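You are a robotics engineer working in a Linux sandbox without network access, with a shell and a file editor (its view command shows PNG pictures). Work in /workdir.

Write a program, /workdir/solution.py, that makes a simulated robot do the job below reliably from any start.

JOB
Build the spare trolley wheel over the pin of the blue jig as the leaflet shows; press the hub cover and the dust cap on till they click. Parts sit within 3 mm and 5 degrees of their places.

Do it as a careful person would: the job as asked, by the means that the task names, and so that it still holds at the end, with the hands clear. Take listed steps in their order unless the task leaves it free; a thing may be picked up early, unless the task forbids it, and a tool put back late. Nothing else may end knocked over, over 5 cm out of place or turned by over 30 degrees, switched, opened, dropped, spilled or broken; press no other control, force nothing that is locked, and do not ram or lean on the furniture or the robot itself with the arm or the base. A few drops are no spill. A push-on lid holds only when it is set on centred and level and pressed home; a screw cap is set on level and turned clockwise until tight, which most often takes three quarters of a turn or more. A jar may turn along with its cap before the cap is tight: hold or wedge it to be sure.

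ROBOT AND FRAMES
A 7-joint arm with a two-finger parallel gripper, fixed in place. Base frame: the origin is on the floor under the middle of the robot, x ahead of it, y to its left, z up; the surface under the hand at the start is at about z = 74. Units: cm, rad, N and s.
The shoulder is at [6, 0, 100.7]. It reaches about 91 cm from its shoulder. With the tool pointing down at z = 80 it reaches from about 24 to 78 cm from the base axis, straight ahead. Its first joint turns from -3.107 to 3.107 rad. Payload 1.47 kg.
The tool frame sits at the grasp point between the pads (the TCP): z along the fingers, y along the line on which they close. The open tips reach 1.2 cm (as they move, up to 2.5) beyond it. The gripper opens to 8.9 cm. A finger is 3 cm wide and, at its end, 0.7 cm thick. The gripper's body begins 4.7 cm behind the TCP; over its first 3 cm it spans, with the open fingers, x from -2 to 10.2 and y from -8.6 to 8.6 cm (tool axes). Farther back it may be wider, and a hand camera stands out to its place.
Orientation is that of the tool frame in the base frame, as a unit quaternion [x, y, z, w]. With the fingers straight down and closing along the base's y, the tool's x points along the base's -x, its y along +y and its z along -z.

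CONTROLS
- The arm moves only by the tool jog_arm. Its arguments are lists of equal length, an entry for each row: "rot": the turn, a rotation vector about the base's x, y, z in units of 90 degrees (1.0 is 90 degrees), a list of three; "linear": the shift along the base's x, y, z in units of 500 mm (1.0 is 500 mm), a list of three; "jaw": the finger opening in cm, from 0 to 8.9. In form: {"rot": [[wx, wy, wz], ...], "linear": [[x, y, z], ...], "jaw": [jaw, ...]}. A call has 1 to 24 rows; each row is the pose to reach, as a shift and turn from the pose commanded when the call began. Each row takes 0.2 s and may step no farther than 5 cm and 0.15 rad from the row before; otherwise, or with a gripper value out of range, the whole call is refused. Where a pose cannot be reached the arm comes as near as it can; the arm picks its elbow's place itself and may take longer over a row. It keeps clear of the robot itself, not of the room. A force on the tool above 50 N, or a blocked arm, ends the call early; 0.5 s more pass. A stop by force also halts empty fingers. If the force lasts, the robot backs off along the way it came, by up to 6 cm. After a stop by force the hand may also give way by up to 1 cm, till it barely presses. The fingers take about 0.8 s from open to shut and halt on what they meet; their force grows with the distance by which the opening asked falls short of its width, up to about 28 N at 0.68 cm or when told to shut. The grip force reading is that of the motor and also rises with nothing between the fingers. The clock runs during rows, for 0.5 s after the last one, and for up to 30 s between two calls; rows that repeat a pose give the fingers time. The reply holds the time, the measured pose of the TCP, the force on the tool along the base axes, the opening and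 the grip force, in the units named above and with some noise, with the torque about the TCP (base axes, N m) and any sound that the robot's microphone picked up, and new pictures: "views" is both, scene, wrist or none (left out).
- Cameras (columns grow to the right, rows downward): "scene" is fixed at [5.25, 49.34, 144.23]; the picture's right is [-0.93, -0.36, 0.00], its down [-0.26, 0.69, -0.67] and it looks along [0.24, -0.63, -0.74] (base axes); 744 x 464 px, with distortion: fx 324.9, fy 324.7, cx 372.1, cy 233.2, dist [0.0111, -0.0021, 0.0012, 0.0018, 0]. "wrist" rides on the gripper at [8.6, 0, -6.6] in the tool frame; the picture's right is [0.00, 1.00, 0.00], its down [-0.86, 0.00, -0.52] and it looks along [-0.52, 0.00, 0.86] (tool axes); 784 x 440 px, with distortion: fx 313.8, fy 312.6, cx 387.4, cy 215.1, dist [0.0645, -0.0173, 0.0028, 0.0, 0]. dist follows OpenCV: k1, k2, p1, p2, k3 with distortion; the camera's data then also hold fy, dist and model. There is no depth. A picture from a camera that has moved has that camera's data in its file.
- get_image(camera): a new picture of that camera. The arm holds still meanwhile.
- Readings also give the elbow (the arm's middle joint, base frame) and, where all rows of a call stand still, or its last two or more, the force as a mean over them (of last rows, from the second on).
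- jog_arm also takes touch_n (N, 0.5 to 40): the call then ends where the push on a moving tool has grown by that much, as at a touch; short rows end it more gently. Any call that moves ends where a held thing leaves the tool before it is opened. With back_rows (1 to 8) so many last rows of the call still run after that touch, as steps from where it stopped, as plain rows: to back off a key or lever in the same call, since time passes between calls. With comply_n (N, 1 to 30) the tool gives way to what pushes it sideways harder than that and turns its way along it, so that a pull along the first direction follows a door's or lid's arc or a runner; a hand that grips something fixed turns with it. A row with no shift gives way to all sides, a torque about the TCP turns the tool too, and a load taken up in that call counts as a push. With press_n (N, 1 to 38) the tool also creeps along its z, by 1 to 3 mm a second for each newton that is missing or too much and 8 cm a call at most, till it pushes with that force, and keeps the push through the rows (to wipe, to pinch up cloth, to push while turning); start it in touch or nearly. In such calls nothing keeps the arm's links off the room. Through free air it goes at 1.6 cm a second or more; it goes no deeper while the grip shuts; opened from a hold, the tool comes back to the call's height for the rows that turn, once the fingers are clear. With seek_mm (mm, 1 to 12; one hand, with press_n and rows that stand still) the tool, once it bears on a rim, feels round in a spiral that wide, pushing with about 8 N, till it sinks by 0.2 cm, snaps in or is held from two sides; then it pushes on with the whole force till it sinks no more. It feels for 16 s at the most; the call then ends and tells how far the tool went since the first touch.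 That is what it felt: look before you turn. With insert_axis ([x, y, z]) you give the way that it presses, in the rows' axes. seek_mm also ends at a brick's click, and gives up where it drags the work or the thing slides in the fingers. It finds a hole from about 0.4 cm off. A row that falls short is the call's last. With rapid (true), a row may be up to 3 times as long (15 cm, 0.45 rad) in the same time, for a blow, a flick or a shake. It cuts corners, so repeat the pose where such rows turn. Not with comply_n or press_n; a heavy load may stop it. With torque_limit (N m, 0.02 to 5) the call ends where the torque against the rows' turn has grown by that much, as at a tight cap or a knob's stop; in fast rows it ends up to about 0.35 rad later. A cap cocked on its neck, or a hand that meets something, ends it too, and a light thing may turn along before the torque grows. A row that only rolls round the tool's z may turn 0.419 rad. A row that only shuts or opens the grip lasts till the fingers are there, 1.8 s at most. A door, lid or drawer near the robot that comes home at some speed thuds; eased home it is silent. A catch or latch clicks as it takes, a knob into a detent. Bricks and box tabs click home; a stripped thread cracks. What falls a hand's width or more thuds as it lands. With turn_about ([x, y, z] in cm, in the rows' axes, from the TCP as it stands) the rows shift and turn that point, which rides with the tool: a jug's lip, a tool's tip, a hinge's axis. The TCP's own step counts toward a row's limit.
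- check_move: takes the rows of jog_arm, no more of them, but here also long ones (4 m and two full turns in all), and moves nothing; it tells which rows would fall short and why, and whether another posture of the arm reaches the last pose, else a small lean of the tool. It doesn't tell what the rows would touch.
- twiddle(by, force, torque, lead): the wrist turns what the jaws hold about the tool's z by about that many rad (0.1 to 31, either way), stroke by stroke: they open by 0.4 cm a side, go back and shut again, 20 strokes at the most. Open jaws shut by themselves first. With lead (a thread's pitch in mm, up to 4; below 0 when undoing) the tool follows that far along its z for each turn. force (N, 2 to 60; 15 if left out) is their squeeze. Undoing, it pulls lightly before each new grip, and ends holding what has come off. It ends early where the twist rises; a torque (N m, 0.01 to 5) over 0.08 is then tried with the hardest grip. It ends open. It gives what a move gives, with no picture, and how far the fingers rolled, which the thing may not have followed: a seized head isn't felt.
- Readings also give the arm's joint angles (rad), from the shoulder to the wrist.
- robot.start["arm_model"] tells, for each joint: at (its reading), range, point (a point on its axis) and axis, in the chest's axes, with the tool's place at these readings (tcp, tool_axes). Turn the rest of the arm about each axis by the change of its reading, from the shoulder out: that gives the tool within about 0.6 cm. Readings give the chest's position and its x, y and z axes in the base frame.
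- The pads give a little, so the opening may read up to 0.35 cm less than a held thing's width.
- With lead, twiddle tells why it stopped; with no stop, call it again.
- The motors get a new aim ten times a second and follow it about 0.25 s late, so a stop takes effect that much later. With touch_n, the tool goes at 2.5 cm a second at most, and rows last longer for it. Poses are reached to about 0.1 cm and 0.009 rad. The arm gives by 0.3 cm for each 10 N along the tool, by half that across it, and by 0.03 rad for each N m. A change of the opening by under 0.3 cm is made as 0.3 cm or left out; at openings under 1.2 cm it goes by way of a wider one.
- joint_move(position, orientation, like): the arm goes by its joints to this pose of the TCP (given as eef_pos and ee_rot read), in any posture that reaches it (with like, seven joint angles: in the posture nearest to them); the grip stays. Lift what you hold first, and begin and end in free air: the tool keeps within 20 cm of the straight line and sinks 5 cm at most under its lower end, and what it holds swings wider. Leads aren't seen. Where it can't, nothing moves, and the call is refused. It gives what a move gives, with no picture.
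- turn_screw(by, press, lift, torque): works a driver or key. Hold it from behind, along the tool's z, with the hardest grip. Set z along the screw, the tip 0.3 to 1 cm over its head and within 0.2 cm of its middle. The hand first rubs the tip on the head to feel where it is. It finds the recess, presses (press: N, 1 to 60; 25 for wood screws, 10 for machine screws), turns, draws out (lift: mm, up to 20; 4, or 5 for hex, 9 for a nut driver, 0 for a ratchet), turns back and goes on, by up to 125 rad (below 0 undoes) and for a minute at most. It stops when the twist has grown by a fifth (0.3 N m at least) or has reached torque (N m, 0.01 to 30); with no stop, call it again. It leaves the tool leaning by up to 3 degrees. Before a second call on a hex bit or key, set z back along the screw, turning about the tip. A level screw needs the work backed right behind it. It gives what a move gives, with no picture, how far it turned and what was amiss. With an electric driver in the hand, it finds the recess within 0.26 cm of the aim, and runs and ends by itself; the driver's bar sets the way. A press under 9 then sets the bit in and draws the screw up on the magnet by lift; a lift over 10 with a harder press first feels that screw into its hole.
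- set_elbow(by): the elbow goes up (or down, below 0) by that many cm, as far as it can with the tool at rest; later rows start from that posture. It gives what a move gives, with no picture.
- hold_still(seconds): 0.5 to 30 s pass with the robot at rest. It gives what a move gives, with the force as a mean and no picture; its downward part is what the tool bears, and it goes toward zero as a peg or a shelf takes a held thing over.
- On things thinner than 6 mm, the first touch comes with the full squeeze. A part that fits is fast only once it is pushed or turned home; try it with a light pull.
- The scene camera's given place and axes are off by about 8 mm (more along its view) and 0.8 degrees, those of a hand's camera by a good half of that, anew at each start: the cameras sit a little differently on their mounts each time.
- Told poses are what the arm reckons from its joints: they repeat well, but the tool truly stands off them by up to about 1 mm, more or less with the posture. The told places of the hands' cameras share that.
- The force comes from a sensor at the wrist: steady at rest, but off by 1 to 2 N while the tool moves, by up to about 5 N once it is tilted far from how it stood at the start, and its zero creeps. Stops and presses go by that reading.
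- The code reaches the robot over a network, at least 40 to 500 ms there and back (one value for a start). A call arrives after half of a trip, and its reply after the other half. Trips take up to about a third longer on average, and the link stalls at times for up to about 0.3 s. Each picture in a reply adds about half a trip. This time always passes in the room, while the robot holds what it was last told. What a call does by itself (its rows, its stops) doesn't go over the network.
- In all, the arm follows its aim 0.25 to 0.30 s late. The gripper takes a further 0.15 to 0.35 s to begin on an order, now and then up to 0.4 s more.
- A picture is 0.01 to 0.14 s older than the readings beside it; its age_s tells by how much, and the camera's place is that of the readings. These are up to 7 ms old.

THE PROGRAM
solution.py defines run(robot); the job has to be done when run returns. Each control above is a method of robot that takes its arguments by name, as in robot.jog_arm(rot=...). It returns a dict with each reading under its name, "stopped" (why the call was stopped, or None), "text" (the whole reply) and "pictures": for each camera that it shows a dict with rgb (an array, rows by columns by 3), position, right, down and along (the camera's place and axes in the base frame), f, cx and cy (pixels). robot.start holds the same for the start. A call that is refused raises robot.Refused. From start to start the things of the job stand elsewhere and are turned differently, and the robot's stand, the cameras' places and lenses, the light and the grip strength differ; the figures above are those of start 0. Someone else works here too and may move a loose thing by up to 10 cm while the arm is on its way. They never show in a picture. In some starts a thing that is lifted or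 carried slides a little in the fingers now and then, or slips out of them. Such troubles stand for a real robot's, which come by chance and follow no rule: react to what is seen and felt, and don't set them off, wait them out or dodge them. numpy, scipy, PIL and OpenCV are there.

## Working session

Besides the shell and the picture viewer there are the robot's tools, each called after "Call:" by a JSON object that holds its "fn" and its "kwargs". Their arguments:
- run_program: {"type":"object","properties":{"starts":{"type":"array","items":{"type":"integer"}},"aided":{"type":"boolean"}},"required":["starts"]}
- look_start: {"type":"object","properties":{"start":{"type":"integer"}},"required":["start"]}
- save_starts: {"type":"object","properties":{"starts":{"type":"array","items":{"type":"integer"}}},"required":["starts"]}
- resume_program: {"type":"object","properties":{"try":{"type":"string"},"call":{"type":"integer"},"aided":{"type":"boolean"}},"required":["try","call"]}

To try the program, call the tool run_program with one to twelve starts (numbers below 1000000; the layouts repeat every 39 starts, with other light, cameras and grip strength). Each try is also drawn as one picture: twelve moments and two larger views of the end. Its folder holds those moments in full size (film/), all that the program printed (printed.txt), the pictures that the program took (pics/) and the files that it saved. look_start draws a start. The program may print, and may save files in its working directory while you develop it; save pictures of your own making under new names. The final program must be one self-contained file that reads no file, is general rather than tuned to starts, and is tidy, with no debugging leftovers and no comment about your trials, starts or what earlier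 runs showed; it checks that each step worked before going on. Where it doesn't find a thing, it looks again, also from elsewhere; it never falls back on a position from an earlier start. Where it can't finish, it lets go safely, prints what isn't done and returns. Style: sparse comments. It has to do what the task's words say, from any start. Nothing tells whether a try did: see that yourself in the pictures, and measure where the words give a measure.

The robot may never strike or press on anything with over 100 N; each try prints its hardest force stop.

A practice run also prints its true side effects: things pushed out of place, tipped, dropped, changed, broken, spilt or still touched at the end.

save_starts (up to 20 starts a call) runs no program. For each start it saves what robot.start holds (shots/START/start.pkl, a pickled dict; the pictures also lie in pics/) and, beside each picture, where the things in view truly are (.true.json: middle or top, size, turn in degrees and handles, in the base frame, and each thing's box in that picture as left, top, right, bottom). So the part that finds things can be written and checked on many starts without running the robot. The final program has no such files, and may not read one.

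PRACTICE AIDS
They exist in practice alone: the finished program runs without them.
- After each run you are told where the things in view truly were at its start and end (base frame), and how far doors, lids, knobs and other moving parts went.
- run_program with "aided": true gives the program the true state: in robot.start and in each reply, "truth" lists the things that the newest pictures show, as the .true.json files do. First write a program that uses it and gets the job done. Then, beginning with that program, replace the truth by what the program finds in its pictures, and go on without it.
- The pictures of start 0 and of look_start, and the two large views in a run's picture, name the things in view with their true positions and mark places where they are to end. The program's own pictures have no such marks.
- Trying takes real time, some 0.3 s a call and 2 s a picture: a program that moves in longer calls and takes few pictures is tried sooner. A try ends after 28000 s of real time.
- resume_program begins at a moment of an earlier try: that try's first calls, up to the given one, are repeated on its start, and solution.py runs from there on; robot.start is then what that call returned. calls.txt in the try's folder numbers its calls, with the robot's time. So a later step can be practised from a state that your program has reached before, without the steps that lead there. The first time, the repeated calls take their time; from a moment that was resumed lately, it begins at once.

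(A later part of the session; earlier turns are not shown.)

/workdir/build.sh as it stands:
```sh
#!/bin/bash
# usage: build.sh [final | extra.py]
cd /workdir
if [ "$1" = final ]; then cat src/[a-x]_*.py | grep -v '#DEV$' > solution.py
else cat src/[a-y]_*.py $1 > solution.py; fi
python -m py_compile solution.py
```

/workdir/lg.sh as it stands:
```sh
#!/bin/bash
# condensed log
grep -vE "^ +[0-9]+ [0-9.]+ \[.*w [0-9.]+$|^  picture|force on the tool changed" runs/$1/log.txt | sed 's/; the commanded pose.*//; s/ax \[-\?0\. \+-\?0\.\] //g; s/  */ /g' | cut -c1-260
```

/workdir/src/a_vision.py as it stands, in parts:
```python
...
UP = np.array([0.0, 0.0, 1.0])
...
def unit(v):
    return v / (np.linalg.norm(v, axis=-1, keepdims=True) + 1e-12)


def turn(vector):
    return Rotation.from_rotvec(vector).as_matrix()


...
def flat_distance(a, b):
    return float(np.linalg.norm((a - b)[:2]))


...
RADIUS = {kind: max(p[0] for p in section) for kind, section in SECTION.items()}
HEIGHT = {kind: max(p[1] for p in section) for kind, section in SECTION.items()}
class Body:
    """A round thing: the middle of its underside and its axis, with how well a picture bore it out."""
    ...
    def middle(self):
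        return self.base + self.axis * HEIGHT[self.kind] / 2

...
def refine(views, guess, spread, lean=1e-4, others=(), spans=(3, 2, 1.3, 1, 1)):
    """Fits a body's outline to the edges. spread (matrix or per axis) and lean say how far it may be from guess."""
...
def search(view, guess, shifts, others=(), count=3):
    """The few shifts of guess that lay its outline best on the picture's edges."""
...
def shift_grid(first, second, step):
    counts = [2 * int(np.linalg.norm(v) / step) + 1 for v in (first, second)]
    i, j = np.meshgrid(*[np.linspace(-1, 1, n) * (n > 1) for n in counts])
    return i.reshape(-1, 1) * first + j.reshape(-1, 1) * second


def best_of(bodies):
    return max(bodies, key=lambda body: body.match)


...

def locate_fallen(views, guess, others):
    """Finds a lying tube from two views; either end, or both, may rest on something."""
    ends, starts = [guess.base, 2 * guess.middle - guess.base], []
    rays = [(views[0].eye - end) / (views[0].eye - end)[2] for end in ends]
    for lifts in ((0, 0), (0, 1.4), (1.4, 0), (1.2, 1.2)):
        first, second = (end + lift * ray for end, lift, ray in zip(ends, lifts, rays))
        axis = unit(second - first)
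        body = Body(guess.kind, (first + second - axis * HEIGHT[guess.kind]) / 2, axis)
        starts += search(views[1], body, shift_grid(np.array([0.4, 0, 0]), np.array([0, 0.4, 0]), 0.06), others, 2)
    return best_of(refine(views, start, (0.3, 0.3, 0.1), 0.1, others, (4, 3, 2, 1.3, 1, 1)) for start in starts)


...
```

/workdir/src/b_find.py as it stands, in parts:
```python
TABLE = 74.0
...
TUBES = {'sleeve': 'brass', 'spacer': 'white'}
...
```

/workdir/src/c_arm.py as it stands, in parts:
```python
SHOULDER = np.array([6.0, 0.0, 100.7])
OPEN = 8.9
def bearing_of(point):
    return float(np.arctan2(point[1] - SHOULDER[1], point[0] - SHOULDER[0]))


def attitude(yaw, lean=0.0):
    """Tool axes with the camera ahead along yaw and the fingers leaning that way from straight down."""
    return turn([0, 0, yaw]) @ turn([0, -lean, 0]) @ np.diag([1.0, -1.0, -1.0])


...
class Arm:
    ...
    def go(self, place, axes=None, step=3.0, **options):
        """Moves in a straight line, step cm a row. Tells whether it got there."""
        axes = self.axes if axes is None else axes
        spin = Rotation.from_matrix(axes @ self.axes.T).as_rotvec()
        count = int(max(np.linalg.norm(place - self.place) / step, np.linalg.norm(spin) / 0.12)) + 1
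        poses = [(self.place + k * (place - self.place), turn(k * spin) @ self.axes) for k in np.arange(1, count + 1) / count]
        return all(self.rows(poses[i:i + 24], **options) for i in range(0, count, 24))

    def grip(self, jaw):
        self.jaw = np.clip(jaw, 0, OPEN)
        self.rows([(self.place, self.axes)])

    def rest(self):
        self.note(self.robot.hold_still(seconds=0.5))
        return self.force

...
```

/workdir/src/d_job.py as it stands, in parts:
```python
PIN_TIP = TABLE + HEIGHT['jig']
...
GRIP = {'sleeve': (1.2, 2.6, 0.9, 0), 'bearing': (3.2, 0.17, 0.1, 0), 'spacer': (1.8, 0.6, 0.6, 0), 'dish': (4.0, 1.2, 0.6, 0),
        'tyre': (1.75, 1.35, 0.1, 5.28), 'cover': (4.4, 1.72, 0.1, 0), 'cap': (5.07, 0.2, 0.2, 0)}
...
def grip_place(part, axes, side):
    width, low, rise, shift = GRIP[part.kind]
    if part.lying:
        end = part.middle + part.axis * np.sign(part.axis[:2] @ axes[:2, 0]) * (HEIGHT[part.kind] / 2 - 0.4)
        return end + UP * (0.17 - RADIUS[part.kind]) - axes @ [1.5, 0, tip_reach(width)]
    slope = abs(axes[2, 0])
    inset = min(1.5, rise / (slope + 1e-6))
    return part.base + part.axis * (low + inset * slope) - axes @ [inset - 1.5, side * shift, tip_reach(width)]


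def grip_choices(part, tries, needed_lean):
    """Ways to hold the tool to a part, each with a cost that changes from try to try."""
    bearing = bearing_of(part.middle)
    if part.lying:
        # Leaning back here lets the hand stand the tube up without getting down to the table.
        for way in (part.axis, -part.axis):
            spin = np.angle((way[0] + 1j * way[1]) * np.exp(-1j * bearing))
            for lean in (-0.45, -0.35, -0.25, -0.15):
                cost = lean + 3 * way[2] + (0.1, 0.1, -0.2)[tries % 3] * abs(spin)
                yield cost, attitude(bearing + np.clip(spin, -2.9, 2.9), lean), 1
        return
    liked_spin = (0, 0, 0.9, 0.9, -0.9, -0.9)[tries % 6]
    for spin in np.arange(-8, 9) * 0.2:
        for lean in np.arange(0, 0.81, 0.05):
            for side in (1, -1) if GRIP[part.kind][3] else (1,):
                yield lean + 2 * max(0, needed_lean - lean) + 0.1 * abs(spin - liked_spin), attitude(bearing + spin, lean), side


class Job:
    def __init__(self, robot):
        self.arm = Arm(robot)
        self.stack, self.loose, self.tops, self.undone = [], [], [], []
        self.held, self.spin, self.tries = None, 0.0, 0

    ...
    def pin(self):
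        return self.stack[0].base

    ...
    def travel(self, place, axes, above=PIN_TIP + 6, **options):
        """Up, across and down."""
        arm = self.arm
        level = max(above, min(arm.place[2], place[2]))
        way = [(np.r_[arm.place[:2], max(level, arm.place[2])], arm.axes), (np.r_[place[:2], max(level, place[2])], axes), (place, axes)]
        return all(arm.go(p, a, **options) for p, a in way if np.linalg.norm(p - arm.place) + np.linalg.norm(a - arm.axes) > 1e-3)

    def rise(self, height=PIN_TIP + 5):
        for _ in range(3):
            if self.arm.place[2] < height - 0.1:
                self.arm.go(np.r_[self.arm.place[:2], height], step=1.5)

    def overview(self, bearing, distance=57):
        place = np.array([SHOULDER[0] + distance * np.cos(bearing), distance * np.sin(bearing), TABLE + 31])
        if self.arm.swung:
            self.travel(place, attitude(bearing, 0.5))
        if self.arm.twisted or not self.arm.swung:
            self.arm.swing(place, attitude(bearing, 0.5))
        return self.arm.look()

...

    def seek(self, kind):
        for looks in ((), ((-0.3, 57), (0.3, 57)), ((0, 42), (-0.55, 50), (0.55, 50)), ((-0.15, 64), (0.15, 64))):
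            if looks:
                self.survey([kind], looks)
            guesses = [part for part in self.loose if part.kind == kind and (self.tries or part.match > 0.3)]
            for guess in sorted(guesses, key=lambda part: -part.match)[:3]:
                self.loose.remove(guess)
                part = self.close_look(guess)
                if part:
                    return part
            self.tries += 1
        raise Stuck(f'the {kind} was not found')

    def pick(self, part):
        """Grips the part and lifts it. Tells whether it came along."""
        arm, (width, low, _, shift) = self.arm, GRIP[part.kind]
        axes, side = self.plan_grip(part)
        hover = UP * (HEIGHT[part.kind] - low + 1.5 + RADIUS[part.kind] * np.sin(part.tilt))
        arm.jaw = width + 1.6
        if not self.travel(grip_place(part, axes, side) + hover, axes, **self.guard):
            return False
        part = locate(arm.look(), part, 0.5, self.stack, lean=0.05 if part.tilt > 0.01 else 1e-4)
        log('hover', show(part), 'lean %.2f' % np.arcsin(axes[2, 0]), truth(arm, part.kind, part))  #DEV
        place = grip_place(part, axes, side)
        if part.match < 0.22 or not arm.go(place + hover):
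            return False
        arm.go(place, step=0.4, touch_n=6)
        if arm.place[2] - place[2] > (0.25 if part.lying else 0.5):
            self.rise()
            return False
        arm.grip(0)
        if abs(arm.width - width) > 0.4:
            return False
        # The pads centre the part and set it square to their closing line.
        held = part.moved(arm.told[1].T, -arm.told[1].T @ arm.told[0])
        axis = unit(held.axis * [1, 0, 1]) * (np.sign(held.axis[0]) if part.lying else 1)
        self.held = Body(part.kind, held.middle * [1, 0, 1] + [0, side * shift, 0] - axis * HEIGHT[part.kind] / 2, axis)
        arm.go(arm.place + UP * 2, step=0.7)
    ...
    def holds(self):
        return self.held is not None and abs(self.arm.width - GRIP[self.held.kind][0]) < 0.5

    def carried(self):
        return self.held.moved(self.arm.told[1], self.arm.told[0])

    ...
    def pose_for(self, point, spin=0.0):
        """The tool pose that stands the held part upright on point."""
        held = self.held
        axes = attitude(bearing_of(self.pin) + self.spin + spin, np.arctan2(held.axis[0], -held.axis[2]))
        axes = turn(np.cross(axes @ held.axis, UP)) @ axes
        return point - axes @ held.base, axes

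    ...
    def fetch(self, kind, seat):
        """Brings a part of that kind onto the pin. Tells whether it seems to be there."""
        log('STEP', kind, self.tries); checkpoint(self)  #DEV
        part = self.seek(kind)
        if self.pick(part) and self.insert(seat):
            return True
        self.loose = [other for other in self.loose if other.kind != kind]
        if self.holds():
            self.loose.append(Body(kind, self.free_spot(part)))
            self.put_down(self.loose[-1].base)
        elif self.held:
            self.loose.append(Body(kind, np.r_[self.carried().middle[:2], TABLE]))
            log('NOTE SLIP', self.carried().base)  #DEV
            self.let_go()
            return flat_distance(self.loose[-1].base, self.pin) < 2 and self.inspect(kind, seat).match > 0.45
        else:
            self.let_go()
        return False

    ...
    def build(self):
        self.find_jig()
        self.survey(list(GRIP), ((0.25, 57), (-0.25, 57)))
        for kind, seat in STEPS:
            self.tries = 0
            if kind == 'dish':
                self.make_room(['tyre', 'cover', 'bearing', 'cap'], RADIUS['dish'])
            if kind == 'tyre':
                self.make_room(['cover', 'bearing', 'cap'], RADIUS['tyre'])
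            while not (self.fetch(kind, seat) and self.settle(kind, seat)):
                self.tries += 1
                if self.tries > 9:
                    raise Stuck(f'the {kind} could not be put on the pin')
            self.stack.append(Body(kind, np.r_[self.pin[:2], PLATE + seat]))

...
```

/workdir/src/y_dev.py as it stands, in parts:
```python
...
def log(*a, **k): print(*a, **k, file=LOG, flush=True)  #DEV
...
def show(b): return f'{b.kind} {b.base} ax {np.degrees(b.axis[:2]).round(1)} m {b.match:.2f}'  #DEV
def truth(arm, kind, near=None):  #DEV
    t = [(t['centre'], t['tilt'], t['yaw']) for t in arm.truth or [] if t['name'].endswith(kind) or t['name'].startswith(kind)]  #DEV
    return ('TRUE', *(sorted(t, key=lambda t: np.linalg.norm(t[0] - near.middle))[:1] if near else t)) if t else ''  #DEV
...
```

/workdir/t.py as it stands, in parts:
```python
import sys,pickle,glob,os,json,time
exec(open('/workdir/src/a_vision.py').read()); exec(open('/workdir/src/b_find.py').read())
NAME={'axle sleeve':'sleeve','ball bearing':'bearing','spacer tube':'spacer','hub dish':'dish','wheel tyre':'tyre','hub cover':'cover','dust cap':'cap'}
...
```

View /workdir/runs/025_start192/film.png

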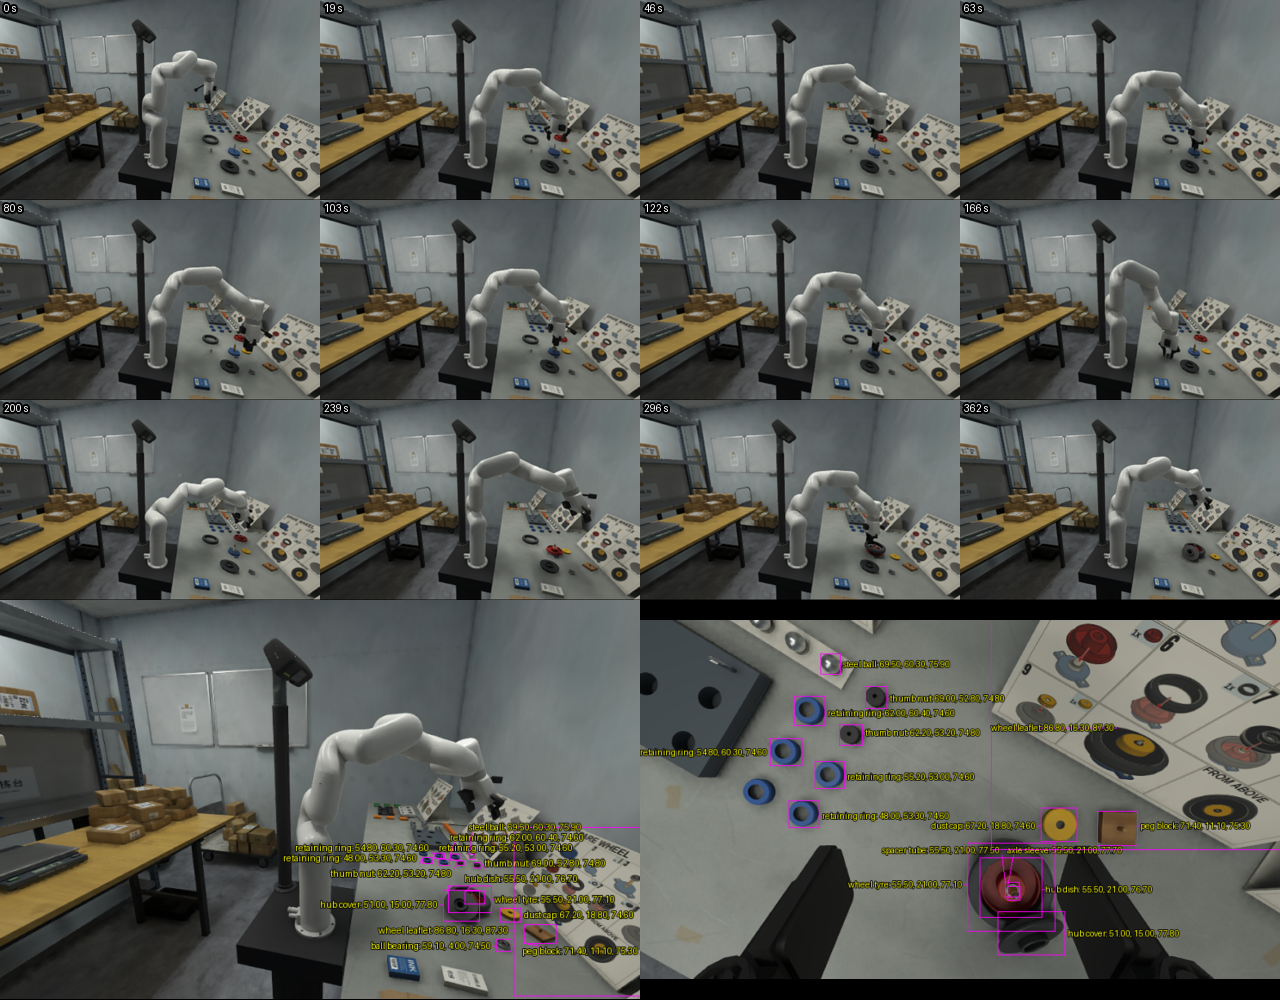

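```bash
cd /workdir && rm -rf src_v4 && cp -r src src_v4 && python - <<'E'
p='src/a_vision.py'; s=open(p).read()
s=s.replace("def locate_fallen(","""def locate_dropped(views, kind, near):
    \"\"\"Finds a flat part that fell near that point and may lean on something or lie on top of it.\"\"\"
    radius, starts = RADIUS[kind], []
    shifts = shift_grid(np.array([8.0, 0, 0]), np.array([0, 8.0, 0]), 0.18)
    for tilt in np.arange(0, 1.1, 0.18):
        count = int(1 + 22 * np.sin(tilt))
        for angle in np.arange(count) * 2 * np.pi / count:
            axis = turn(UP * angle) @ [np.sin(tilt), 0, np.cos(tilt)]
            for lift in (0, 2.5) if tilt < 0.6 else (0,):
                starts += search(views[0], Body(kind, near + UP * (lift + radius * np.sin(tilt)), axis), shifts, count=2)
    starts.sort(key=lambda body: -body.match)
    along = lambda body: np.arange(-2, 2, 0.1)[:, None] * unit(views[0].eye - body.middle)
    found = [refine(views, search(views[1], body, along(body), count=1)[0], (0.3, 0.3, 0.3), 0.1) for body in starts[:40]]
    return best_of(refine(views, body, (0.3, 0.3, 0.3), 0.1) for body in sorted(found, key=lambda body: -body.match)[:5])


def locate_fallen(""")
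open(p,'w').write(s)

p='src/d_job.py'; s=open(p).read()
s=s.replace("    slope = abs(axes[2, 0])\n","    slope = abs(axes[:, 0] @ part.axis)\n")
s=s.replace("""    for spin in np.arange(-8, 9) * 0.2:
        for lean in np.arange(0, 0.81, 0.05):
            for side in (1, -1) if GRIP[part.kind][3] else (1,):
                yield lean + 2 * max(0, needed_lean - lean) + 0.1 * abs(spin - liked_spin), attitude(bearing + spin, lean), side
""","""    tipped = turn(unit(np.cross(UP, part.axis)) * part.tilt)
    for spin in np.arange(-11, 12) * 0.2 if part.tilt > 0.3 else np.arange(-8, 9) * 0.2:
        for lean in np.arange(0, 0.81, 0.05):
            axes = tipped @ attitude(bearing + spin, lean)
            cost = lean + 2 * max(0, needed_lean - lean) + 0.1 * abs(spin - liked_spin)
            cost += 3 * max(0, -axes[2, 0] - 0.15) + max(0, abs(axes[2, 1]) - 0.3)
            for side in (1, -1) if GRIP[part.kind][3] else (1,):
                yield cost, axes, side
""")
s=s.replace("""        hover = UP * (HEIGHT[part.kind] - low + 1.5 + RADIUS[part.kind] * np.sin(part.tilt))
""","""        hover = UP * 5 if part.lying else part.axis * (HEIGHT[part.kind] - low + 1.5 + min(part.tilt, 0.3) * RADIUS[part.kind])
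""")
s=s.replace("""        if arm.place[2] - place[2] > (0.25 if part.lying else 0.5):
            self.rise()
""","""        if np.linalg.norm(arm.place - place) > (0.25 if part.lying else 0.5):
            arm.go(place + hover, step=1.5)
""")
s=s.replace("""    def overview(self, bearing, distance=57):
        place = np.array([SHOULDER[0] + distance * np.cos(bearing), distance * np.sin(bearing), TABLE + 31])
""","""    def overview(self, bearing, distance=57, height=31):
        place = np.array([SHOULDER[0] + distance * np.cos(bearing), distance * np.sin(bearing), TABLE + height])
""")
s=s.replace("""    def seek(self, kind):
""","""    def look_round(self, kind, point):
        \"\"\"Looks for a flat part where it fell.\"\"\"
        self.arm.jaw = OPEN
        views = [self.overview(bearing_of(point) + spin, flat_distance(point, SHOULDER) - 6, 18) for spin in (0.03, -0.15)]
        part = locate_dropped(views, kind, np.r_[point[:2], TABLE])
        log('dropped', show(part), part.middle, round(np.degrees(part.tilt)), truth(self.arm, kind, part))  #DEV
        return part if part.match > 0.25 else None

    def seek(self, kind):
        part = self.look_round(kind, self.fall) if self.fall is not None and kind not in TUBES else None
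        if part:
            return part
""")
s=s.replace("self.held, self.spin, self.tries = None, 0.0, 0","self.held, self.fall, self.spin, self.tries = None, None, 0.0, 0")
s=s.replace("""            self.loose.append(Body(kind, np.r_[self.carried().middle[:2], TABLE]))
""","""            self.fall = self.carried().middle
            self.loose.append(Body(kind, np.r_[self.fall[:2], TABLE]))
""")
s=s.replace("""            self.tries = 0
            if kind == 'dish':""","""            self.fall, self.tries = None, 0
            if kind == 'dish':""")
open(p,'w').write(s)
E
cat > x6.py <<'E'

_sight = Job.sight
DROPPED = set()
def sight(self):
    arm, kind = self.arm, self.held.kind
    key = len(self.stack)
    if kind not in TUBES and key not in DROPPED:
        DROPPED.add(key)
        rng = np.random.default_rng(int(abs(arm.correction[0]) * 1e6) + key)
        back = self.outward * (min(RADIUS[kind], 4) + 1)
        place, axes = self.pose_for(np.r_[self.pin[:2], PIN_TIP + 2] - back)
        way = unit((place - arm.place) * [1, 1, 0])
        self.travel(place - way * rng.uniform(0, 5), axes, place[2])
        if not self.holds(): return False
        log('DROP', kind, self.carried().base - self.pin)
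        arm.grip(arm.width + 1.0)
        arm.rest()
        arm.grip(0)
        return False
    return _sight(self)
Job.sight = sight
E
./build.sh x6.py
```

```text
(no output)
```

Call:
{"fn": "run_program", "kwargs": {"starts": [200,201,202,203,204,205,206,207], "aided": true}}

```text
start 200: the program ran to its end; ended at 379 s after 192 calls; force stops 0; side effects: none; picture: runs/026_start200/film.png
truly, at the start (base frame, cm): axle sleeve middle [71.7, -4.8, 77.7], turned -93.0 degrees; ball bearing middle [73.1, 9.4, 74.5], turned 54.0 degrees; spacer tube middle [46.3, -1.8, 75.3], turned -114.0 degrees; hub dish middle [61.8, 26.5, 75.5], turned -156.0 degrees; wheel tyre middle [35.3, 15.8, 75.2], turned 29.0 degrees; ball bearing middle [65.2, 10.7, 74.5], turned 125.0 degrees; hub cover middle [56.4, -7.5, 75.3], turned 105.0 degrees; dust cap middle [62.3, -19.1, 74.6], turned -143.0 degrees; retaining ring middle [48.0, 38.3, 74.6], turned 90.0 degrees; retaining ring middle [55.2, 38.0, 74.6], turned 90.0 degrees; retaining ring middle [47.5, 45.5, 74.6], turned 90.0 degrees; thumb nut middle [62.2, 38.2, 74.8], turned 90.0 degrees; retaining ring middle [54.8, 45.3, 74.6], turned 90.0 degrees
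truly, at the end (base frame, cm): 
truly, parts that move: flat brown box left back ear turns from 90 (shut) to 0 (open) degrees: 0 at the start, 0 to 0 on the way, 0 at the end; flat brown box left lid wing turns from 90 (shut) to 0 (open) degrees: 0 at the start, 0 to 0 on the way, 0 at the end; flat brown box left side turns from 90 (shut) to 0 (open) degrees: 0 at the start, 0 to 0 on the way, 0 at the end; flat brown box lid turns from 90 (shut) to 0 (open) degrees: -0 at the start, -0 to -0 on the way, -0 at the end; flat brown box left front ear turns from 90 (shut) to 0 (open) degrees: -0 at the start, -0 to -0 on the way, -0 at the end; flat brown box lid flap turns from 90 (shut) to 0 (open) degrees: 0 at the start, 0 to 0 on the way, 0 at the end
Not done: the dish was not found; the dish is not fitted; the tyre is not fitted; the cover is not fitted; the bearing is not fitted; the cap is not fitted

start 201: the program ran to its end; ended at 1709 s after 672 calls; force stops 1, the hardest at 124 N; side effects: none; picture: runs/026_start201/film.png
truly, at the start (base frame, cm): axle sleeve middle [73.2, 7.1, 77.7], turned -103.0 degrees; ball bearing middle [72.5, 15.8, 74.5], turned 7.0 degrees; spacer tube middle [82.6, -8.2, 75.3], turned 43.0 degrees; hub dish middle [72.2, 27.5, 75.5], turned -87.0 degrees; wheel tyre middle [42.1, 26.4, 75.2], turned -158.0 degrees; ball bearing middle [56.5, 41.8, 74.5], turned -95.0 degrees; hub cover middle [45.3, 2.6, 75.3], turned 148.0 degrees; dust cap middle [58.5, 2.3, 74.6], turned -18.0 degrees; cable carton middle [49.5, -15.8, 74.8], turned -93.0 degrees; ink carton middle [36.0, -15.6, 74.9], turned -86.0 degrees; flat brown box left side middle [42.8, -23.8, 74.1], turned to 0.0 degrees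 (shut 90.0, open 0.0); flat brown box left back ear middle [52.0, -23.8, 74.1], turned to 0.0 degrees (shut 90.0, open 0.0); flat brown box left front ear middle [33.6, -23.8, 74.1], turned to -0.0 degrees (shut 90.0, open 0.0); flat brown box left lid wing middle [61.0, -24.9, 74.1], turned to 0.0 degrees (shut 90.0, open 0.0); flat brown box middle [42.8, -36.0, 74.1], turned -90.0 degrees; flat brown box back wall middle [52.0, -36.0, 74.1], turned to -0.0 degrees (shut 90.0, open 0.0)
truly, at the end (base frame, cm): axle sleeve middle [60.5, 16.0, 77.8], turned -91.0 degrees; wheel tyre middle [60.4, 16.1, 77.1], turned -165.0 degrees; ball bearing middle [60.5, 16.1, 79.4], turned 178.0 degrees; hub cover middle [60.4, 16.0, 78.5], turned 178.0 degrees; dust cap middle [77.2, 32.6, 74.6], turned 17.0 degrees; peg block middle [73.2, 7.1, 75.3], turned -103.0 degrees; wheel leaflet middle [91.5, 16.4, 87.3], turned -90.0 degrees; retaining ring middle [60.2, 48.0, 74.6], turned 90.0 degrees; thumb nut middle [67.2, 48.2, 74.8], turned 90.0 degrees; retaining ring middle [53.0, 48.3, 74.6], turned 90.0 degrees; cable carton middle [49.5, -15.8, 74.8], turned -93.0 degrees; thumb nut middle [74.0, 47.8, 74.8], turned 90.0 degrees
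truly, parts that move: flat brown box left side turns from 90 (shut) to 0 (open) degrees: 0 at the start, 0 to 0 on the way, 0 at the end; flat brown box left back ear turns from 90 (shut) to 0 (open) degrees: 0 at the start, 0 to 0 on the way, 0 at the end; flat brown box left front ear turns from 90 (shut) to 0 (open) degrees: -0 at the start, -0 to -0 on the way, -0 at the end; flat brown box left lid wing turns from 90 (shut) to 0 (open) degrees: 0 at the start, 0 to 0 on the way, 0 at the end; flat brown box back wall turns from 90 (shut) to 0 (open) degrees: -0 at the start, -0 to -0 on the way, -0 at the end; flat brown box lid flap turns from 90 (shut) to 0 (open) degrees: 0 at the start, 0 to 0 on the way, 0 at the end; flat brown box lid turns from 90 (shut) to 0 (open) degrees: -0 at the start, -0 to -0 on the way, -0 at the end; flat brown box front wall turns from 90 (shut) to 0 (open) degrees: -0 at the start, -0 to -0 on the way, -0 at the end
Not done: the cap could not be put on the pin; the cap is not fitted

start 202: the program ran to its end; ended at 1014 s after 554 calls; force stops 3, the hardest at 124 N; side effects: none; picture: runs/026_start202/film.png
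truly, at the start (base frame, cm): axle sleeve middle [66.5, 29.0, 77.7], turned -57.0 degrees; ball bearing middle [68.1, 20.3, 74.5], turned 137.0 degrees; spacer tube middle [74.8, 11.1, 75.3], turned -170.0 degrees; hub dish middle [48.6, 23.3, 75.5], turned 49.0 degrees; wheel tyre middle [53.0, 43.7, 75.2], turned 0.0 degrees; ball bearing middle [73.9, 38.5, 74.5], turned 164.0 degrees; hub cover middle [40.9, 9.7, 75.3], turned -1.0 degrees; dust cap middle [61.4, 11.3, 74.6], turned -99.0 degrees; cable carton middle [49.5, -5.8, 74.8], turned -93.0 degrees; ink carton middle [36.0, -5.6, 74.9], turned -86.0 degrees; flat brown box left side middle [42.8, -13.8, 74.1], turned to 0.0 degrees (shut 90.0, open 0.0); flat brown box left back ear middle [52.0, -13.8, 74.1], turned to 0.0 degrees (shut 90.0, open 0.0); flat brown box left front ear middle [33.6, -13.8, 74.1], turned to -0.0 degrees (shut 90.0, open 0.0); flat brown box left lid wing middle [61.0, -14.9, 74.1], turned to 0.0 degrees (shut 90.0, open 0.0); flat brown box middle [42.8, -26.0, 74.1], turned -90.0 degrees; flat brown box back wall middle [52.0, -26.0, 74.1], turned to -0.0 degrees (shut 90.0, open 0.0)
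truly, at the end (base frame, cm): axle sleeve middle [60.5, 26.0, 77.7], turned -17.0 degrees; wheel tyre middle [60.6, 26.1, 77.1], turned 41.0 degrees; hub cover middle [60.5, 26.1, 78.5], turned 21.0 degrees; dust cap middle [60.5, 26.1, 80.5], turned 22.0 degrees; peg block middle [66.5, 28.9, 75.3], turned -57.0 degrees; wheel leaflet middle [89.2, 33.9, 87.3], turned -91.0 degrees; retaining ring middle [60.2, 58.0, 74.6], turned 90.0 degrees; thumb nut middle [67.2, 58.2, 74.8], turned 90.0 degrees; cable carton middle [49.5, -5.8, 74.8], turned -93.0 degrees; retaining ring middle [53.0, 58.3, 74.6], turned 90.0 degrees; thumb nut middle [74.0, 57.8, 74.8], turned 90.0 degrees
truly, parts that move: flat brown box left side turns from 90 (shut) to 0 (open) degrees: 0 at the start, 0 to 0 on the way, 0 at the end; flat brown box left back ear turns from 90 (shut) to 0 (open) degrees: 0 at the start, 0 to 0 on the way, 0 at the end; flat brown box left front ear turns from 90 (shut) to 0 (open) degrees: -0 at the start, -0 to -0 on the way, -0 at the end; flat brown box left lid wing turns from 90 (shut) to 0 (open) degrees: 0 at the start, 0 to 0 on the way, 0 at the end; flat brown box back wall turns from 90 (shut) to 0 (open) degrees: -0 at the start, -0 to -0 on the way, -0 at the end; flat brown box lid flap turns from 90 (shut) to 0 (open) degrees: 0 at the start, 0 to 0 on the way, 0 at the end; flat brown box lid turns from 90 (shut) to 0 (open) degrees: -0 at the start, -0 to -0 on the way, -0 at the end
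Not done: the cap is not down on its seat; the cap is not fitted

start 203: the program ran to its end; ended at 1151 s after 511 calls; force stops 0; side effects: none; picture: runs/026_start203/film.png
truly, at the start (base frame, cm): axle sleeve middle [67.2, 5.6, 77.7], turned -122.0 degrees; ball bearing middle [72.7, -19.9, 74.5], turned 16.0 degrees; spacer tube middle [73.1, 13.5, 75.3], turned -56.0 degrees; hub dish middle [68.8, 27.7, 75.5], turned 163.0 degrees; wheel tyre middle [51.1, 24.4, 75.2], turned 176.0 degrees; ball bearing middle [69.3, -7.7, 74.5], turned -62.0 degrees; hub cover middle [50.2, 4.8, 75.3], turned -23.0 degrees; dust cap middle [48.5, -8.4, 74.6], turned 7.0 degrees; peg block middle [67.2, 5.6, 75.3], turned -122.0 degrees; ink carton middle [36.0, -20.6, 74.9], turned -86.0 degrees; cable carton middle [49.5, -20.8, 74.8], turned -93.0 degrees
truly, at the end (base frame, cm): 
truly, parts that move: flat brown box left back ear turns from 90 (shut) to 0 (open) degrees: 0 at the start, 0 to 0 on the way, 0 at the end; flat brown box left side turns from 90 (shut) to 0 (open) degrees: 0 at the start, 0 to 0 on the way, 0 at the end; flat brown box left front ear turns from 90 (shut) to 0 (open) degrees: -0 at the start, -0 to -0 on the way, -0 at the end; flat brown box lid turns from 90 (shut) to 0 (open) degrees: -0 at the start, -0 to -0 on the way, -0 at the end; flat brown box left lid wing turns from 90 (shut) to 0 (open) degrees: 0 at the start, 0 to 0 on the way, 0 at the end; flat brown box back wall turns from 90 (shut) to 0 (open) degrees: -0 at the start, -0 to -0 on the way, -0 at the end; flat brown box right lid wing turns from 90 (shut) to 0 (open) degrees: 0 at the start, 0 to 0 on the way, 0 at the end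; flat brown box lid flap turns from 90 (shut) to 0 (open) degrees: 0 at the start, 0 to 0 on the way, 0 at the end
Not done: the cap could not be put on the pin; the cap is not fitted

start 204: the program ran to its end; ended at 305 s after 162 calls; force stops 0; side effects: none; picture: runs/026_start204/film.png
truly, at the start (base frame, cm): axle sleeve middle [71.5, -7.0, 77.7], turned -122.0 degrees; ball bearing middle [74.2, 19.9, 74.5], turned 159.0 degrees; spacer tube middle [72.8, 8.5, 75.3], turned 20.0 degrees; hub dish middle [77.5, 33.1, 75.5], turned -77.0 degrees; wheel tyre middle [46.6, 25.3, 75.2], turned 2.0 degrees; ball bearing middle [53.7, 6.2, 74.5], turned -93.0 degrees; hub cover middle [56.2, -4.6, 75.3], turned -141.0 degrees; dust cap middle [76.5, -17.0, 74.6], turned -9.0 degrees; retaining ring middle [58.0, 43.3, 74.6], turned 90.0 degrees; retaining ring middle [57.5, 50.5, 74.6], turned 90.0 degrees; retaining ring middle [65.2, 43.0, 74.6], turned 90.0 degrees
truly, at the end (base frame, cm): 
truly, parts that move: flat brown box left back ear turns from 90 (shut) to 0 (open) degrees: 0 at the start, 0 to 0 on the way, 0 at the end; flat brown box left lid wing turns from 90 (shut) to 0 (open) degrees: 0 at the start, 0 to 0 on the way, 0 at the end; flat brown box left side turns from 90 (shut) to 0 (open) degrees: 0 at the start, 0 to 0 on the way, 0 at the end; flat brown box left front ear turns from 90 (shut) to 0 (open) degrees: -0 at the start, -0 to -0 on the way, -0 at the end; flat brown box lid flap turns from 90 (shut) to 0 (open) degrees: 0 at the start, 0 to 0 on the way, 0 at the end; flat brown box lid turns from 90 (shut) to 0 (open) degrees: -0 at the start, -0 to -0 on the way, -0 at the end
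Not done: the dish was not found; the dish is not fitted; the tyre is not fitted; the cover is not fitted; the bearing is not fitted; the cap is not fitted

start 205: the program ran to its end; ended at 305 s after 175 calls; force stops 0; side effects: none; picture: runs/026_start205/film.png
truly, at the start (base frame, cm): axle sleeve middle [65.8, 4.0, 77.7], turned -98.0 degrees; ball bearing middle [78.0, 12.9, 74.5], turned 3.0 degrees; spacer tube middle [59.8, 1.9, 75.3], turned -151.0 degrees; hub dish middle [71.2, 23.1, 75.5], turned -87.0 degrees; wheel tyre middle [50.0, 29.6, 75.2], turned -170.0 degrees; ball bearing middle [69.6, 12.2, 74.5], turned 110.0 degrees; hub cover middle [47.0, 11.7, 75.3], turned -129.0 degrees; dust cap middle [57.5, -5.2, 74.6], turned -46.0 degrees; retaining ring middle [53.0, 43.3, 74.6], turned 90.0 degrees; retaining ring middle [52.5, 50.5, 74.6], turned 90.0 degrees
truly, at the end (base frame, cm): 
truly, parts that move: flat brown box left back ear turns from 90 (shut) to 0 (open) degrees: 0 at the start, 0 to 0 on the way, 0 at the end; flat brown box left lid wing turns from 90 (shut) to 0 (open) degrees: 0 at the start, 0 to 0 on the way, 0 at the end; flat brown box left side turns from 90 (shut) to 0 (open) degrees: 0 at the start, 0 to 0 on the way, 0 at the end; flat brown box left front ear turns from 90 (shut) to 0 (open) degrees: -0 at the start, -0 to -0 on the way, -0 at the end
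Not done: the dish was not found; the dish is not fitted; the tyre is not fitted; the cover is not fitted; the bearing is not fitted; the cap is not fitted

start 206: the program ran to its end; ended at 379 s after 194 calls; force stops 0; side effects: none; picture: runs/026_start206/film.png
truly, at the start (base frame, cm): axle sleeve middle [73.0, 3.5, 77.7], turned -95.0 degrees; ball bearing middle [71.1, 41.2, 74.5], turned -179.0 degrees; spacer tube middle [61.9, 20.2, 75.3], turned -154.0 degrees; hub dish middle [77.9, 23.8, 75.5], turned 27.0 degrees; wheel tyre middle [58.9, 30.2, 75.2], turned -5.0 degrees; ball bearing middle [56.3, 14.8, 74.5], turned 175.0 degrees; hub cover middle [53.0, 1.9, 75.3], turned -159.0 degrees; dust cap middle [64.4, 7.8, 74.6], turned -171.0 degrees; retaining ring middle [63.0, 48.3, 74.6], turned 90.0 degrees; retaining ring middle [62.5, 55.5, 74.6], turned 90.0 degrees
truly, at the end (base frame, cm): axle sleeve middle [70.5, 16.0, 77.7], turned -89.0 degrees; ball bearing middle [70.4, 16.0, 75.7], turned 142.0 degrees; spacer tube middle [70.5, 15.9, 77.5], turned 3.0 degrees; hub dish middle [56.5, 18.2, 75.5], turned 93.0 degrees; wheel tyre middle [58.9, 30.3, 75.2], turned -5.0 degrees; ball bearing middle [56.3, 14.6, 74.5], turned 174.0 degrees; hub cover middle [53.0, 1.9, 75.3], turned -159.0 degrees; dust cap middle [64.4, 7.8, 74.6], turned -171.0 degrees; peg block middle [73.0, 3.5, 75.3], turned -95.0 degrees; retaining ring middle [63.0, 48.3, 74.6], turned 90.0 degrees; retaining ring middle [70.2, 48.0, 74.6], turned 90.0 degrees; cable carton middle [59.5, -15.8, 74.8], turned -93.0 degrees; ink carton middle [46.0, -15.6, 74.9], turned -86.0 degrees; thumb nut middle [77.2, 48.2, 74.8], turned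 90.0 degrees
truly, parts that move: flat brown box left back ear turns from 90 (shut) to 0 (open) degrees: 0 at the start, 0 to 0 on the way, 0 at the end; flat brown box left lid wing turns from 90 (shut) to 0 (open) degrees: 0 at the start, 0 to 0 on the way, 0 at the end; flat brown box left side turns from 90 (shut) to 0 (open) degrees: 0 at the start, 0 to 0 on the way, 0 at the end; flat brown box left front ear turns from 90 (shut) to 0 (open) degrees: -0 at the start, -0 to -0 on the way, -0 at the end; flat brown box lid turns from 90 (shut) to 0 (open) degrees: -0 at the start, -0 to -0 on the way, -0 at the end; flat brown box back wall turns from 90 (shut) to 0 (open) degrees: -0 at the start, -0 to -0 on the way, -0 at the end
Not done: the dish was not found; the dish is not fitted; the tyre is not fitted; the cover is not fitted; the bearing is not fitted; the cap is not fitted

start 207: the program ran to its end; ended at 1234 s after 559 calls; force stops 0; side effects: none; picture: runs/026_start207/film.png
truly, at the start (base frame, cm): axle sleeve middle [63.3, -5.1, 77.7], turned -67.0 degrees; ball bearing middle [48.9, 35.4, 74.5], turned -114.0 degrees; spacer tube middle [52.3, 0.8, 75.3], turned 72.0 degrees; hub dish middle [64.7, 22.0, 75.5], turned 166.0 degrees; wheel tyre middle [41.4, 23.7, 75.2], turned 103.0 degrees; ball bearing middle [62.2, 2.2, 74.5], turned -41.0 degrees; hub cover middle [50.9, -10.3, 75.3], turned -90.0 degrees; dust cap middle [43.1, 10.1, 74.6], turned -7.0 degrees; cable carton middle [44.5, -20.8, 74.8], turned -93.0 degrees; peg block middle [63.3, -5.1, 75.3], turned -67.0 degrees; ink carton middle [31.0, -20.6, 74.9], turned -86.0 degrees; flat brown box left back ear middle [47.0, -28.8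, 74.1], turned to 0.0 degrees (shut 90.0, open 0.0); flat brown box left side middle [37.8, -28.8, 74.1], turned to 0.0 degrees (shut 90.0, open 0.0); flat brown box left lid wing middle [56.0, -29.9, 74.1], turned to 0.0 degrees (shut 90.0, open 0.0); flat brown box left front ear middle [28.6, -28.8, 74.1], turned to -0.0 degrees (shut 90.0, open 0.0)
truly, at the end (base frame, cm): axle sleeve middle [55.5, 11.0, 77.7], turned 13.0 degrees; ball bearing middle [55.4, 11.0, 79.3], turned 163.0 degrees; wheel tyre middle [55.3, 10.9, 77.1], turned 72.0 degrees; hub cover middle [55.4, 11.0, 78.5], turned -68.0 degrees; dust cap middle [62.9, 21.4, 74.6], turned -168.0 degrees; wheel leaflet middle [85.5, 8.6, 87.3], turned -88.0 degrees; peg block middle [63.3, -5.1, 75.3], turned -67.0 degrees; thumb nut middle [62.2, 43.2, 74.8], turned 90.0 degrees; thumb nut middle [69.0, 42.8, 74.8], turned 90.0 degrees; retaining ring middle [55.2, 43.0, 74.6], turned 90.0 degrees
truly, parts that move: flat brown box left back ear turns from 90 (shut) to 0 (open) degrees: 0 at the start, 0 to 0 on the way, 0 at the end; flat brown box left side turns from 90 (shut) to 0 (open) degrees: 0 at the start, 0 to 0 on the way, 0 at the end; flat brown box left lid wing turns from 90 (shut) to 0 (open) degrees: 0 at the start, 0 to 0 on the way, 0 at the end; flat brown box left front ear turns from 90 (shut) to 0 (open) degrees: -0 at the start, -0 to -0 on the way, -0 at the end; flat brown box lid flap turns from 90 (shut) to 0 (open) degrees: 0 at the start, 0 to 0 on the way, 0 at the end; flat brown box lid turns from 90 (shut) to 0 (open) degrees: -0 at the start, -0 to -0 on the way, -0 at the end; flat brown box back wall turns from 90 (shut) to 0 (open) degrees: -0 at the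 start, -0 to -0 on the way, -0 at the end; flat brown box front wall turns from 90 (shut) to 0 (open) degrees: -0 at the start, -0 to -0 on the way, -0 at the end
Not done: the cap could not be put on the pin; the cap is not fitted
```

```bash
cd /workdir && for s in 200 201 202 203 204 205 206 207; do echo == $s; ./lg.sh 026_start$s | grep -E "^DROP|^dropped|passed its limit|leant|blocked" | sed 's/dropped \([a-z]*\) \[[^]]*\] ax \[[^]]*\]/  \1/; s/dropped \([a-z]*\) \[[^]]*\]/  \1/; s/(the readings.*//' | cut -c1-170 | head -24; done
```

```text
== 200
DROP bearing [1.2 1.27 8.96]
  bearing m 0.81 [61.79 9.78 74.37] 0 ('TRUE', ([61.8, 9.8, 74.5], 180, 98.0))
DROP dish [-2.72 3.57 9.05]
  dish m 0.14 [56.19 5.35 75.45] 22 
== 201
DROP bearing [-0.98 -0.67 9.04]
  bearing m 0.64 [51.86 19.43 74.46] 2 ('TRUE', ([51.8, 19.5, 74.5], 0, 80.0))
 115 225.0 [60.52 15.94 78.72] F [-1.3 -0.6 2.3] w 1.2 stopped in row 3: the force on the tool passed its limit at 124 N 
DROP dish [-1.31 1.29 9.02]
  dish m 0.69 [54.37 20.51 75.79] 8 ('TRUE', ([54.3, 20.6, 75.8], 8, -94.0))
DROP tyre [-6.25 -0.38 9.02]
  tyre m 0.60 [53.11 17.07 77.19] 21 ('TRUE', ([53.1, 17.1, 77.2], 21, -168.0))
DROP cover [-7.82 -4.95 8.94]
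  cover m 0.59 [50.82 9.48 75.32] 0 ('TRUE', ([50.8, 9.5, 75.3], 0, 166.0))
DROP bearing [-2.71 2.99 8.99]
  bearing m 0.56 [57.49 19.31 79.3 ] 4 ('TRUE', ([57.5, 19.4, 79.3], 0, -120.0))
DROP cap [-2.99 -4.56 9.02]
  cap m 0.56 [55.16 8.55 74.31] 11 
  cap m 0.55 [54.52 10.05 74.39] 8 ('TRUE', ([54.5, 10.2, 74.6], 180, -82.0))
  cap m 0.37 [61.03 16.48 76.86] 26 ('TRUE', ([77.2, 32.6, 74.6], 0, 17.0))
  cap m 0.37 [61.08 16.5 76.31] 10 ('TRUE', ([77.2, 32.6, 74.6], 0, 17.0))
  cap m 0.41 [61.13 16.62 76.14] 6 ('TRUE', ([77.2, 32.6, 74.6], 0, 17.0))
  cap m 0.36 [61.04 16.51 76.86] 21 ('TRUE', ([77.2, 32.6, 74.6], 0, 17.0))
  cap m 0.37 [61.05 16.42 76.99] 31 ('TRUE', ([77.2, 32.6, 74.6], 0, 17.0))
  cap m 0.40 [61.1 16.49 76.27] 9 ('TRUE', ([77.2, 32.6, 74.6], 0, 17.0))
  cap m 0.38 [61.11 16.5 76.21] 9 ('TRUE', ([77.2, 32.6, 74.6], 0, 17.0))
== 202
DROP bearing [0.89 1.56 9.01]
  bearing m 0.61 [68.97 35.64 74.5 ] 1 ('TRUE', ([69.0, 35.7, 74.5], 180, 52.0))
DROP dish [-5.87 -2.32 9.04]
  dish m 0.64 [51.04 22.09 75.51] 1 ('TRUE', ([51.1, 22.1, 75.5], 0, 40.0))
DROP tyre [-4.85 -0.77 8.97]
  tyre m 0.48 [59.61 27.18 77.68] 25 ('TRUE', ([59.7, 27.2, 77.6], 24, -17.0))
DROP cover [-6.99 -4.48 9.01]
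  cover m 0.50 [52.74 21.15 77.48] 33 ('TRUE', ([52.8, 21.2, 77.5], 33, 7.0))
DROP bearing [-1.05 -1.74 8.94]
  bearing m 0.41 [58.43 23.42 79.34] 24 ('TRUE', ([58.4, 23.5, 79.9], 25, -171.0))
DROP cap [-2.05 -5.01 9. ]
  cap m 0.61 [56.77 17.85 74.81] 1 ('TRUE', ([56.8, 17.9, 74.6], 180, 31.0))
 442 792.3 [60.37 26. 82.57] F [-2.1 -0.3 5.1] w 2.35 stopped in row 3: the force on the tool passed its limit at 124 N 
 495 896.5 [60.31 26.09 82.81] F [-4.48 -1.99 21.34] w 2.41 stopped in row 7: the force on the tool passed its limit at 50 N 
 533 970.4 [60.32 26. 82.74] F [-0.1 -0.3 1.6] w 2.35 stopped in row 1: the force on the tool passed its limit at 52 N 
== 203
DROP bearing [-0.16 -4.19 8.99]
  bearing m 0.54 [59.98 -1.59 75.11] 3 ('TRUE', ([60.0, -1.8, 74.5], 0, -54.0))
  bearing m 0.79 [59.98 -0.38 74.48] 1 ('TRUE', ([60.0, -0.4, 74.5], 0, -50.0))
DROP dish [-3.21 1.24 8.92]
  dish m 0.74 [55.52 14.33 76.3 ] 14 ('TRUE', ([55.5, 14.3, 76.3], 14, 131.0))
DROP tyre [-5.35 -0.02 9.03]
  tyre m 0.58 [53.66 12.98 77.38] 24 ('TRUE', ([53.6, 13.0, 77.4], 24, 149.0))
DROP cover [-7.99 -3.9 9.05]
  cover m 0.70 [50.36 5.81 75.35] 0 ('TRUE', ([50.3, 5.8, 75.3], 0, 17.0))
DROP bearing [-0.47 -4.99 9.03]
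  bearing m 0.54 [60.13 -2.98 75.07] 3 
  bearing m 0.79 [60.26 -2.55 74.53] 2 ('TRUE', ([60.2, -2.5, 74.5], 180, -48.0))
DROP cap [-5.08 -4.37 8.99]
  cap m 0.57 [47.45 -0.19 73.47] 23 
  cap m 0.52 [47.45 -0.16 73.38] 17 
  cap m 0.56 [47.47 -0.14 73.58] 20 
  cap m 0.53 [47.61 -0.06 74.75] 34 
  cap m 0.53 [47.47 -0.14 73.5 ] 17 
  cap m 0.52 [47.54 -0.09 73.74] 15 
  cap m 0.53 [47.48 -0.05 74.54] 37 
  cap m 0.59 [47.44 -0.18 73.48] 19 
  cap m 0.60 [47.64 -0.05 74.85] 35 
== 204
DROP bearing [-1.24 0.72 8.98]
  bearing m 0.75 [59.52 11.63 74.41] 3 ('TRUE', ([59.5, 11.6, 74.5], 180, 109.0))
DROP dish [-3.86 0.55 8.99]
  dish m 0.20 [53.03 13.74 77.84] 17 
== 205
DROP bearing [-1.02 -0.24 9.02]
  bearing m 0.69 [52.68 9.33 74.51] 1 ('TRUE', ([52.7, 9.3, 74.5], 0, 131.0))
DROP dish [-2.21 1.34 8.99]
  dish m 0.15 [61.32 10.97 76.34] 40 
== 206
DROP bearing [-1.98 4.36 9.04]
  bearing m 0.44 [59.49 17.77 74.96] 8 
DROP dish [-3.11 0.07 8.99]
  dish m 0.16 [58.28 18.66 76.69] 38 ('TRUE', ([56.5, 18.2, 75.5], 180, 93.0))
== 207
DROP bearing [-2.02 -1.17 9.03]
  bearing m 0.54 [53.54 9.74 75.77] 4 ('TRUE', ([53.5, 9.7, 75.7], 0, -39.0))
DROP dish [-1.69 1.66 8.95]
  dish m 0.64 [50.66 14.47 76.39] 14 ('TRUE', ([50.7, 14.5, 76.3], 14, 155.0))
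DROP tyre [-5.11 -0.87 9. ]
  tyre m 0.49 [50.51 10.46 78.53] 40 ('TRUE', ([50.5, 10.5, 78.6], 40, 78.0))
DROP cover [-4.84 -4.55 9. ]
  cover m 0.45 [50.32 6.16 77.82] 44 ('TRUE', ([50.3, 6.1, 78.0], 44, -56.0))
DROP bearing [-3.18 3.47 9.03]
  bearing m 0.61 [47.73 19.85 74.5 ] 1 ('TRUE', ([47.7, 19.8, 74.5], 180, -155.0))
DROP cap [-6.91 -0.81 8.95]
  cap m 0.65 [43.59 9.63 74.9 ] 21 ('TRUE', ([43.6, 9.6, 74.6], 180, -130.0))
  cap m 0.64 [43.33 11.82 74.74] 25 ('TRUE', ([43.3, 11.8, 74.6], 180, -136.0))
  cap m 0.35 [56.89 11.19 75.31] 50 ('TRUE', ([62.9, 21.4, 74.6], 0, -168.0))
  cap m 0.34 [56.34 11.17 76.22] 27 ('TRUE', ([62.9, 21.4, 74.6], 0, -168.0))
  cap m 0.35 [56.85 11.15 75.33] 49 ('TRUE', ([62.9, 21.4, 74.6], 0, -168.0))
  cap m 0.32 [56.06 10.81 77.52] 31 ('TRUE', ([62.9, 21.4, 74.6], 0, -168.0))
  cap m 0.33 [56.34 11.16 76.36] 42 ('TRUE', ([62.9, 21.4, 74.6], 0, -168.0))
  cap m 0.35 [56.8 11.2 75.44] 49 ('TRUE', ([62.9, 21.4, 74.6], 0, -168.0))
  cap m 0.31 [56.65 11.1 75.9 ] 52 ('TRUE', ([62.9, 21.4, 74.6], 0, -168.0))
```

```bash
cd /workdir && for s in 201 202; do echo == $s; grep -B7 -A1 "limit at 124" runs/026_start$s/log.txt | sed 's/; the commanded pose.*//; s/  */ /g' | cut -c1-200; done
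```

```text
== 201
 108 209.8 [60.51 16.01 79.61] F [-5.01 -0.94 15.44] w 1.72
 109 212.1 [60.52 16.02 79.58] F [-4.55 0.18 17.61] w 1.72
 110 214.4 [60.56 16.02 79.51] F [-5.51 -0.89 20.1 ] w 1.76
 111 216.7 [60.6 16.03 79.43] F [-4.28 -0.22 20.12] w 1.72
 112 219.0 [60.6 15.99 79.41] F [-3.51 -1.11 21.38] w 1.72
 113 221.3 [60.59 16. 79.35] F [-4.32 -1.15 22.32] w 1.76
 114 223.6 [60.6 15.99 79.17] F [-4.33 -1.08 22.4 ] w 1.76
 115 225.0 [60.52 15.94 78.72] F [-1.3 -0.6 2.3] w 1.2 stopped in row 3: the force on the tool passed its limit at 124 N (the readings are from after the stop)
 116 226.6 [60.55 15.92 78.72] F [-1.62 -0.85 6.33] w 1.72
== 202
 435 779.0 [60.74 26.08 84.34] F [ 2.96 1.41 19.36] w 1.87
 436 781.0 [60.75 26.14 84.23] F [ 1.73 1.8 22.53] w 2.18
 437 783.1 [60.86 26.21 84.18] F [ 1.64 1.41 26.22] w 2.21
 438 785.1 [60.97 26.18 84.12] F [ 3.21 1.77 28.95] w 2.24
 439 787.2 [61.07 26.18 84.04] F [ 5.06 2.63 31.56] w 2.24
 440 789.3 [61.19 26.24 84.02] F [ 5.1 1.97 35.16] w 2.24
 441 791.3 [61.26 26.26 83.97] F [ 6.29 2.82 37.3 ] w 2.28
 442 792.3 [60.37 26. 82.57] F [-2.1 -0.3 5.1] w 2.35 stopped in row 3: the force on the tool passed its limit at 124 N (the readings are from after the stop)
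 443 793.7 [60.74 26. 82.77] F [-5.43 -1.66 3.43] w 2.41
```

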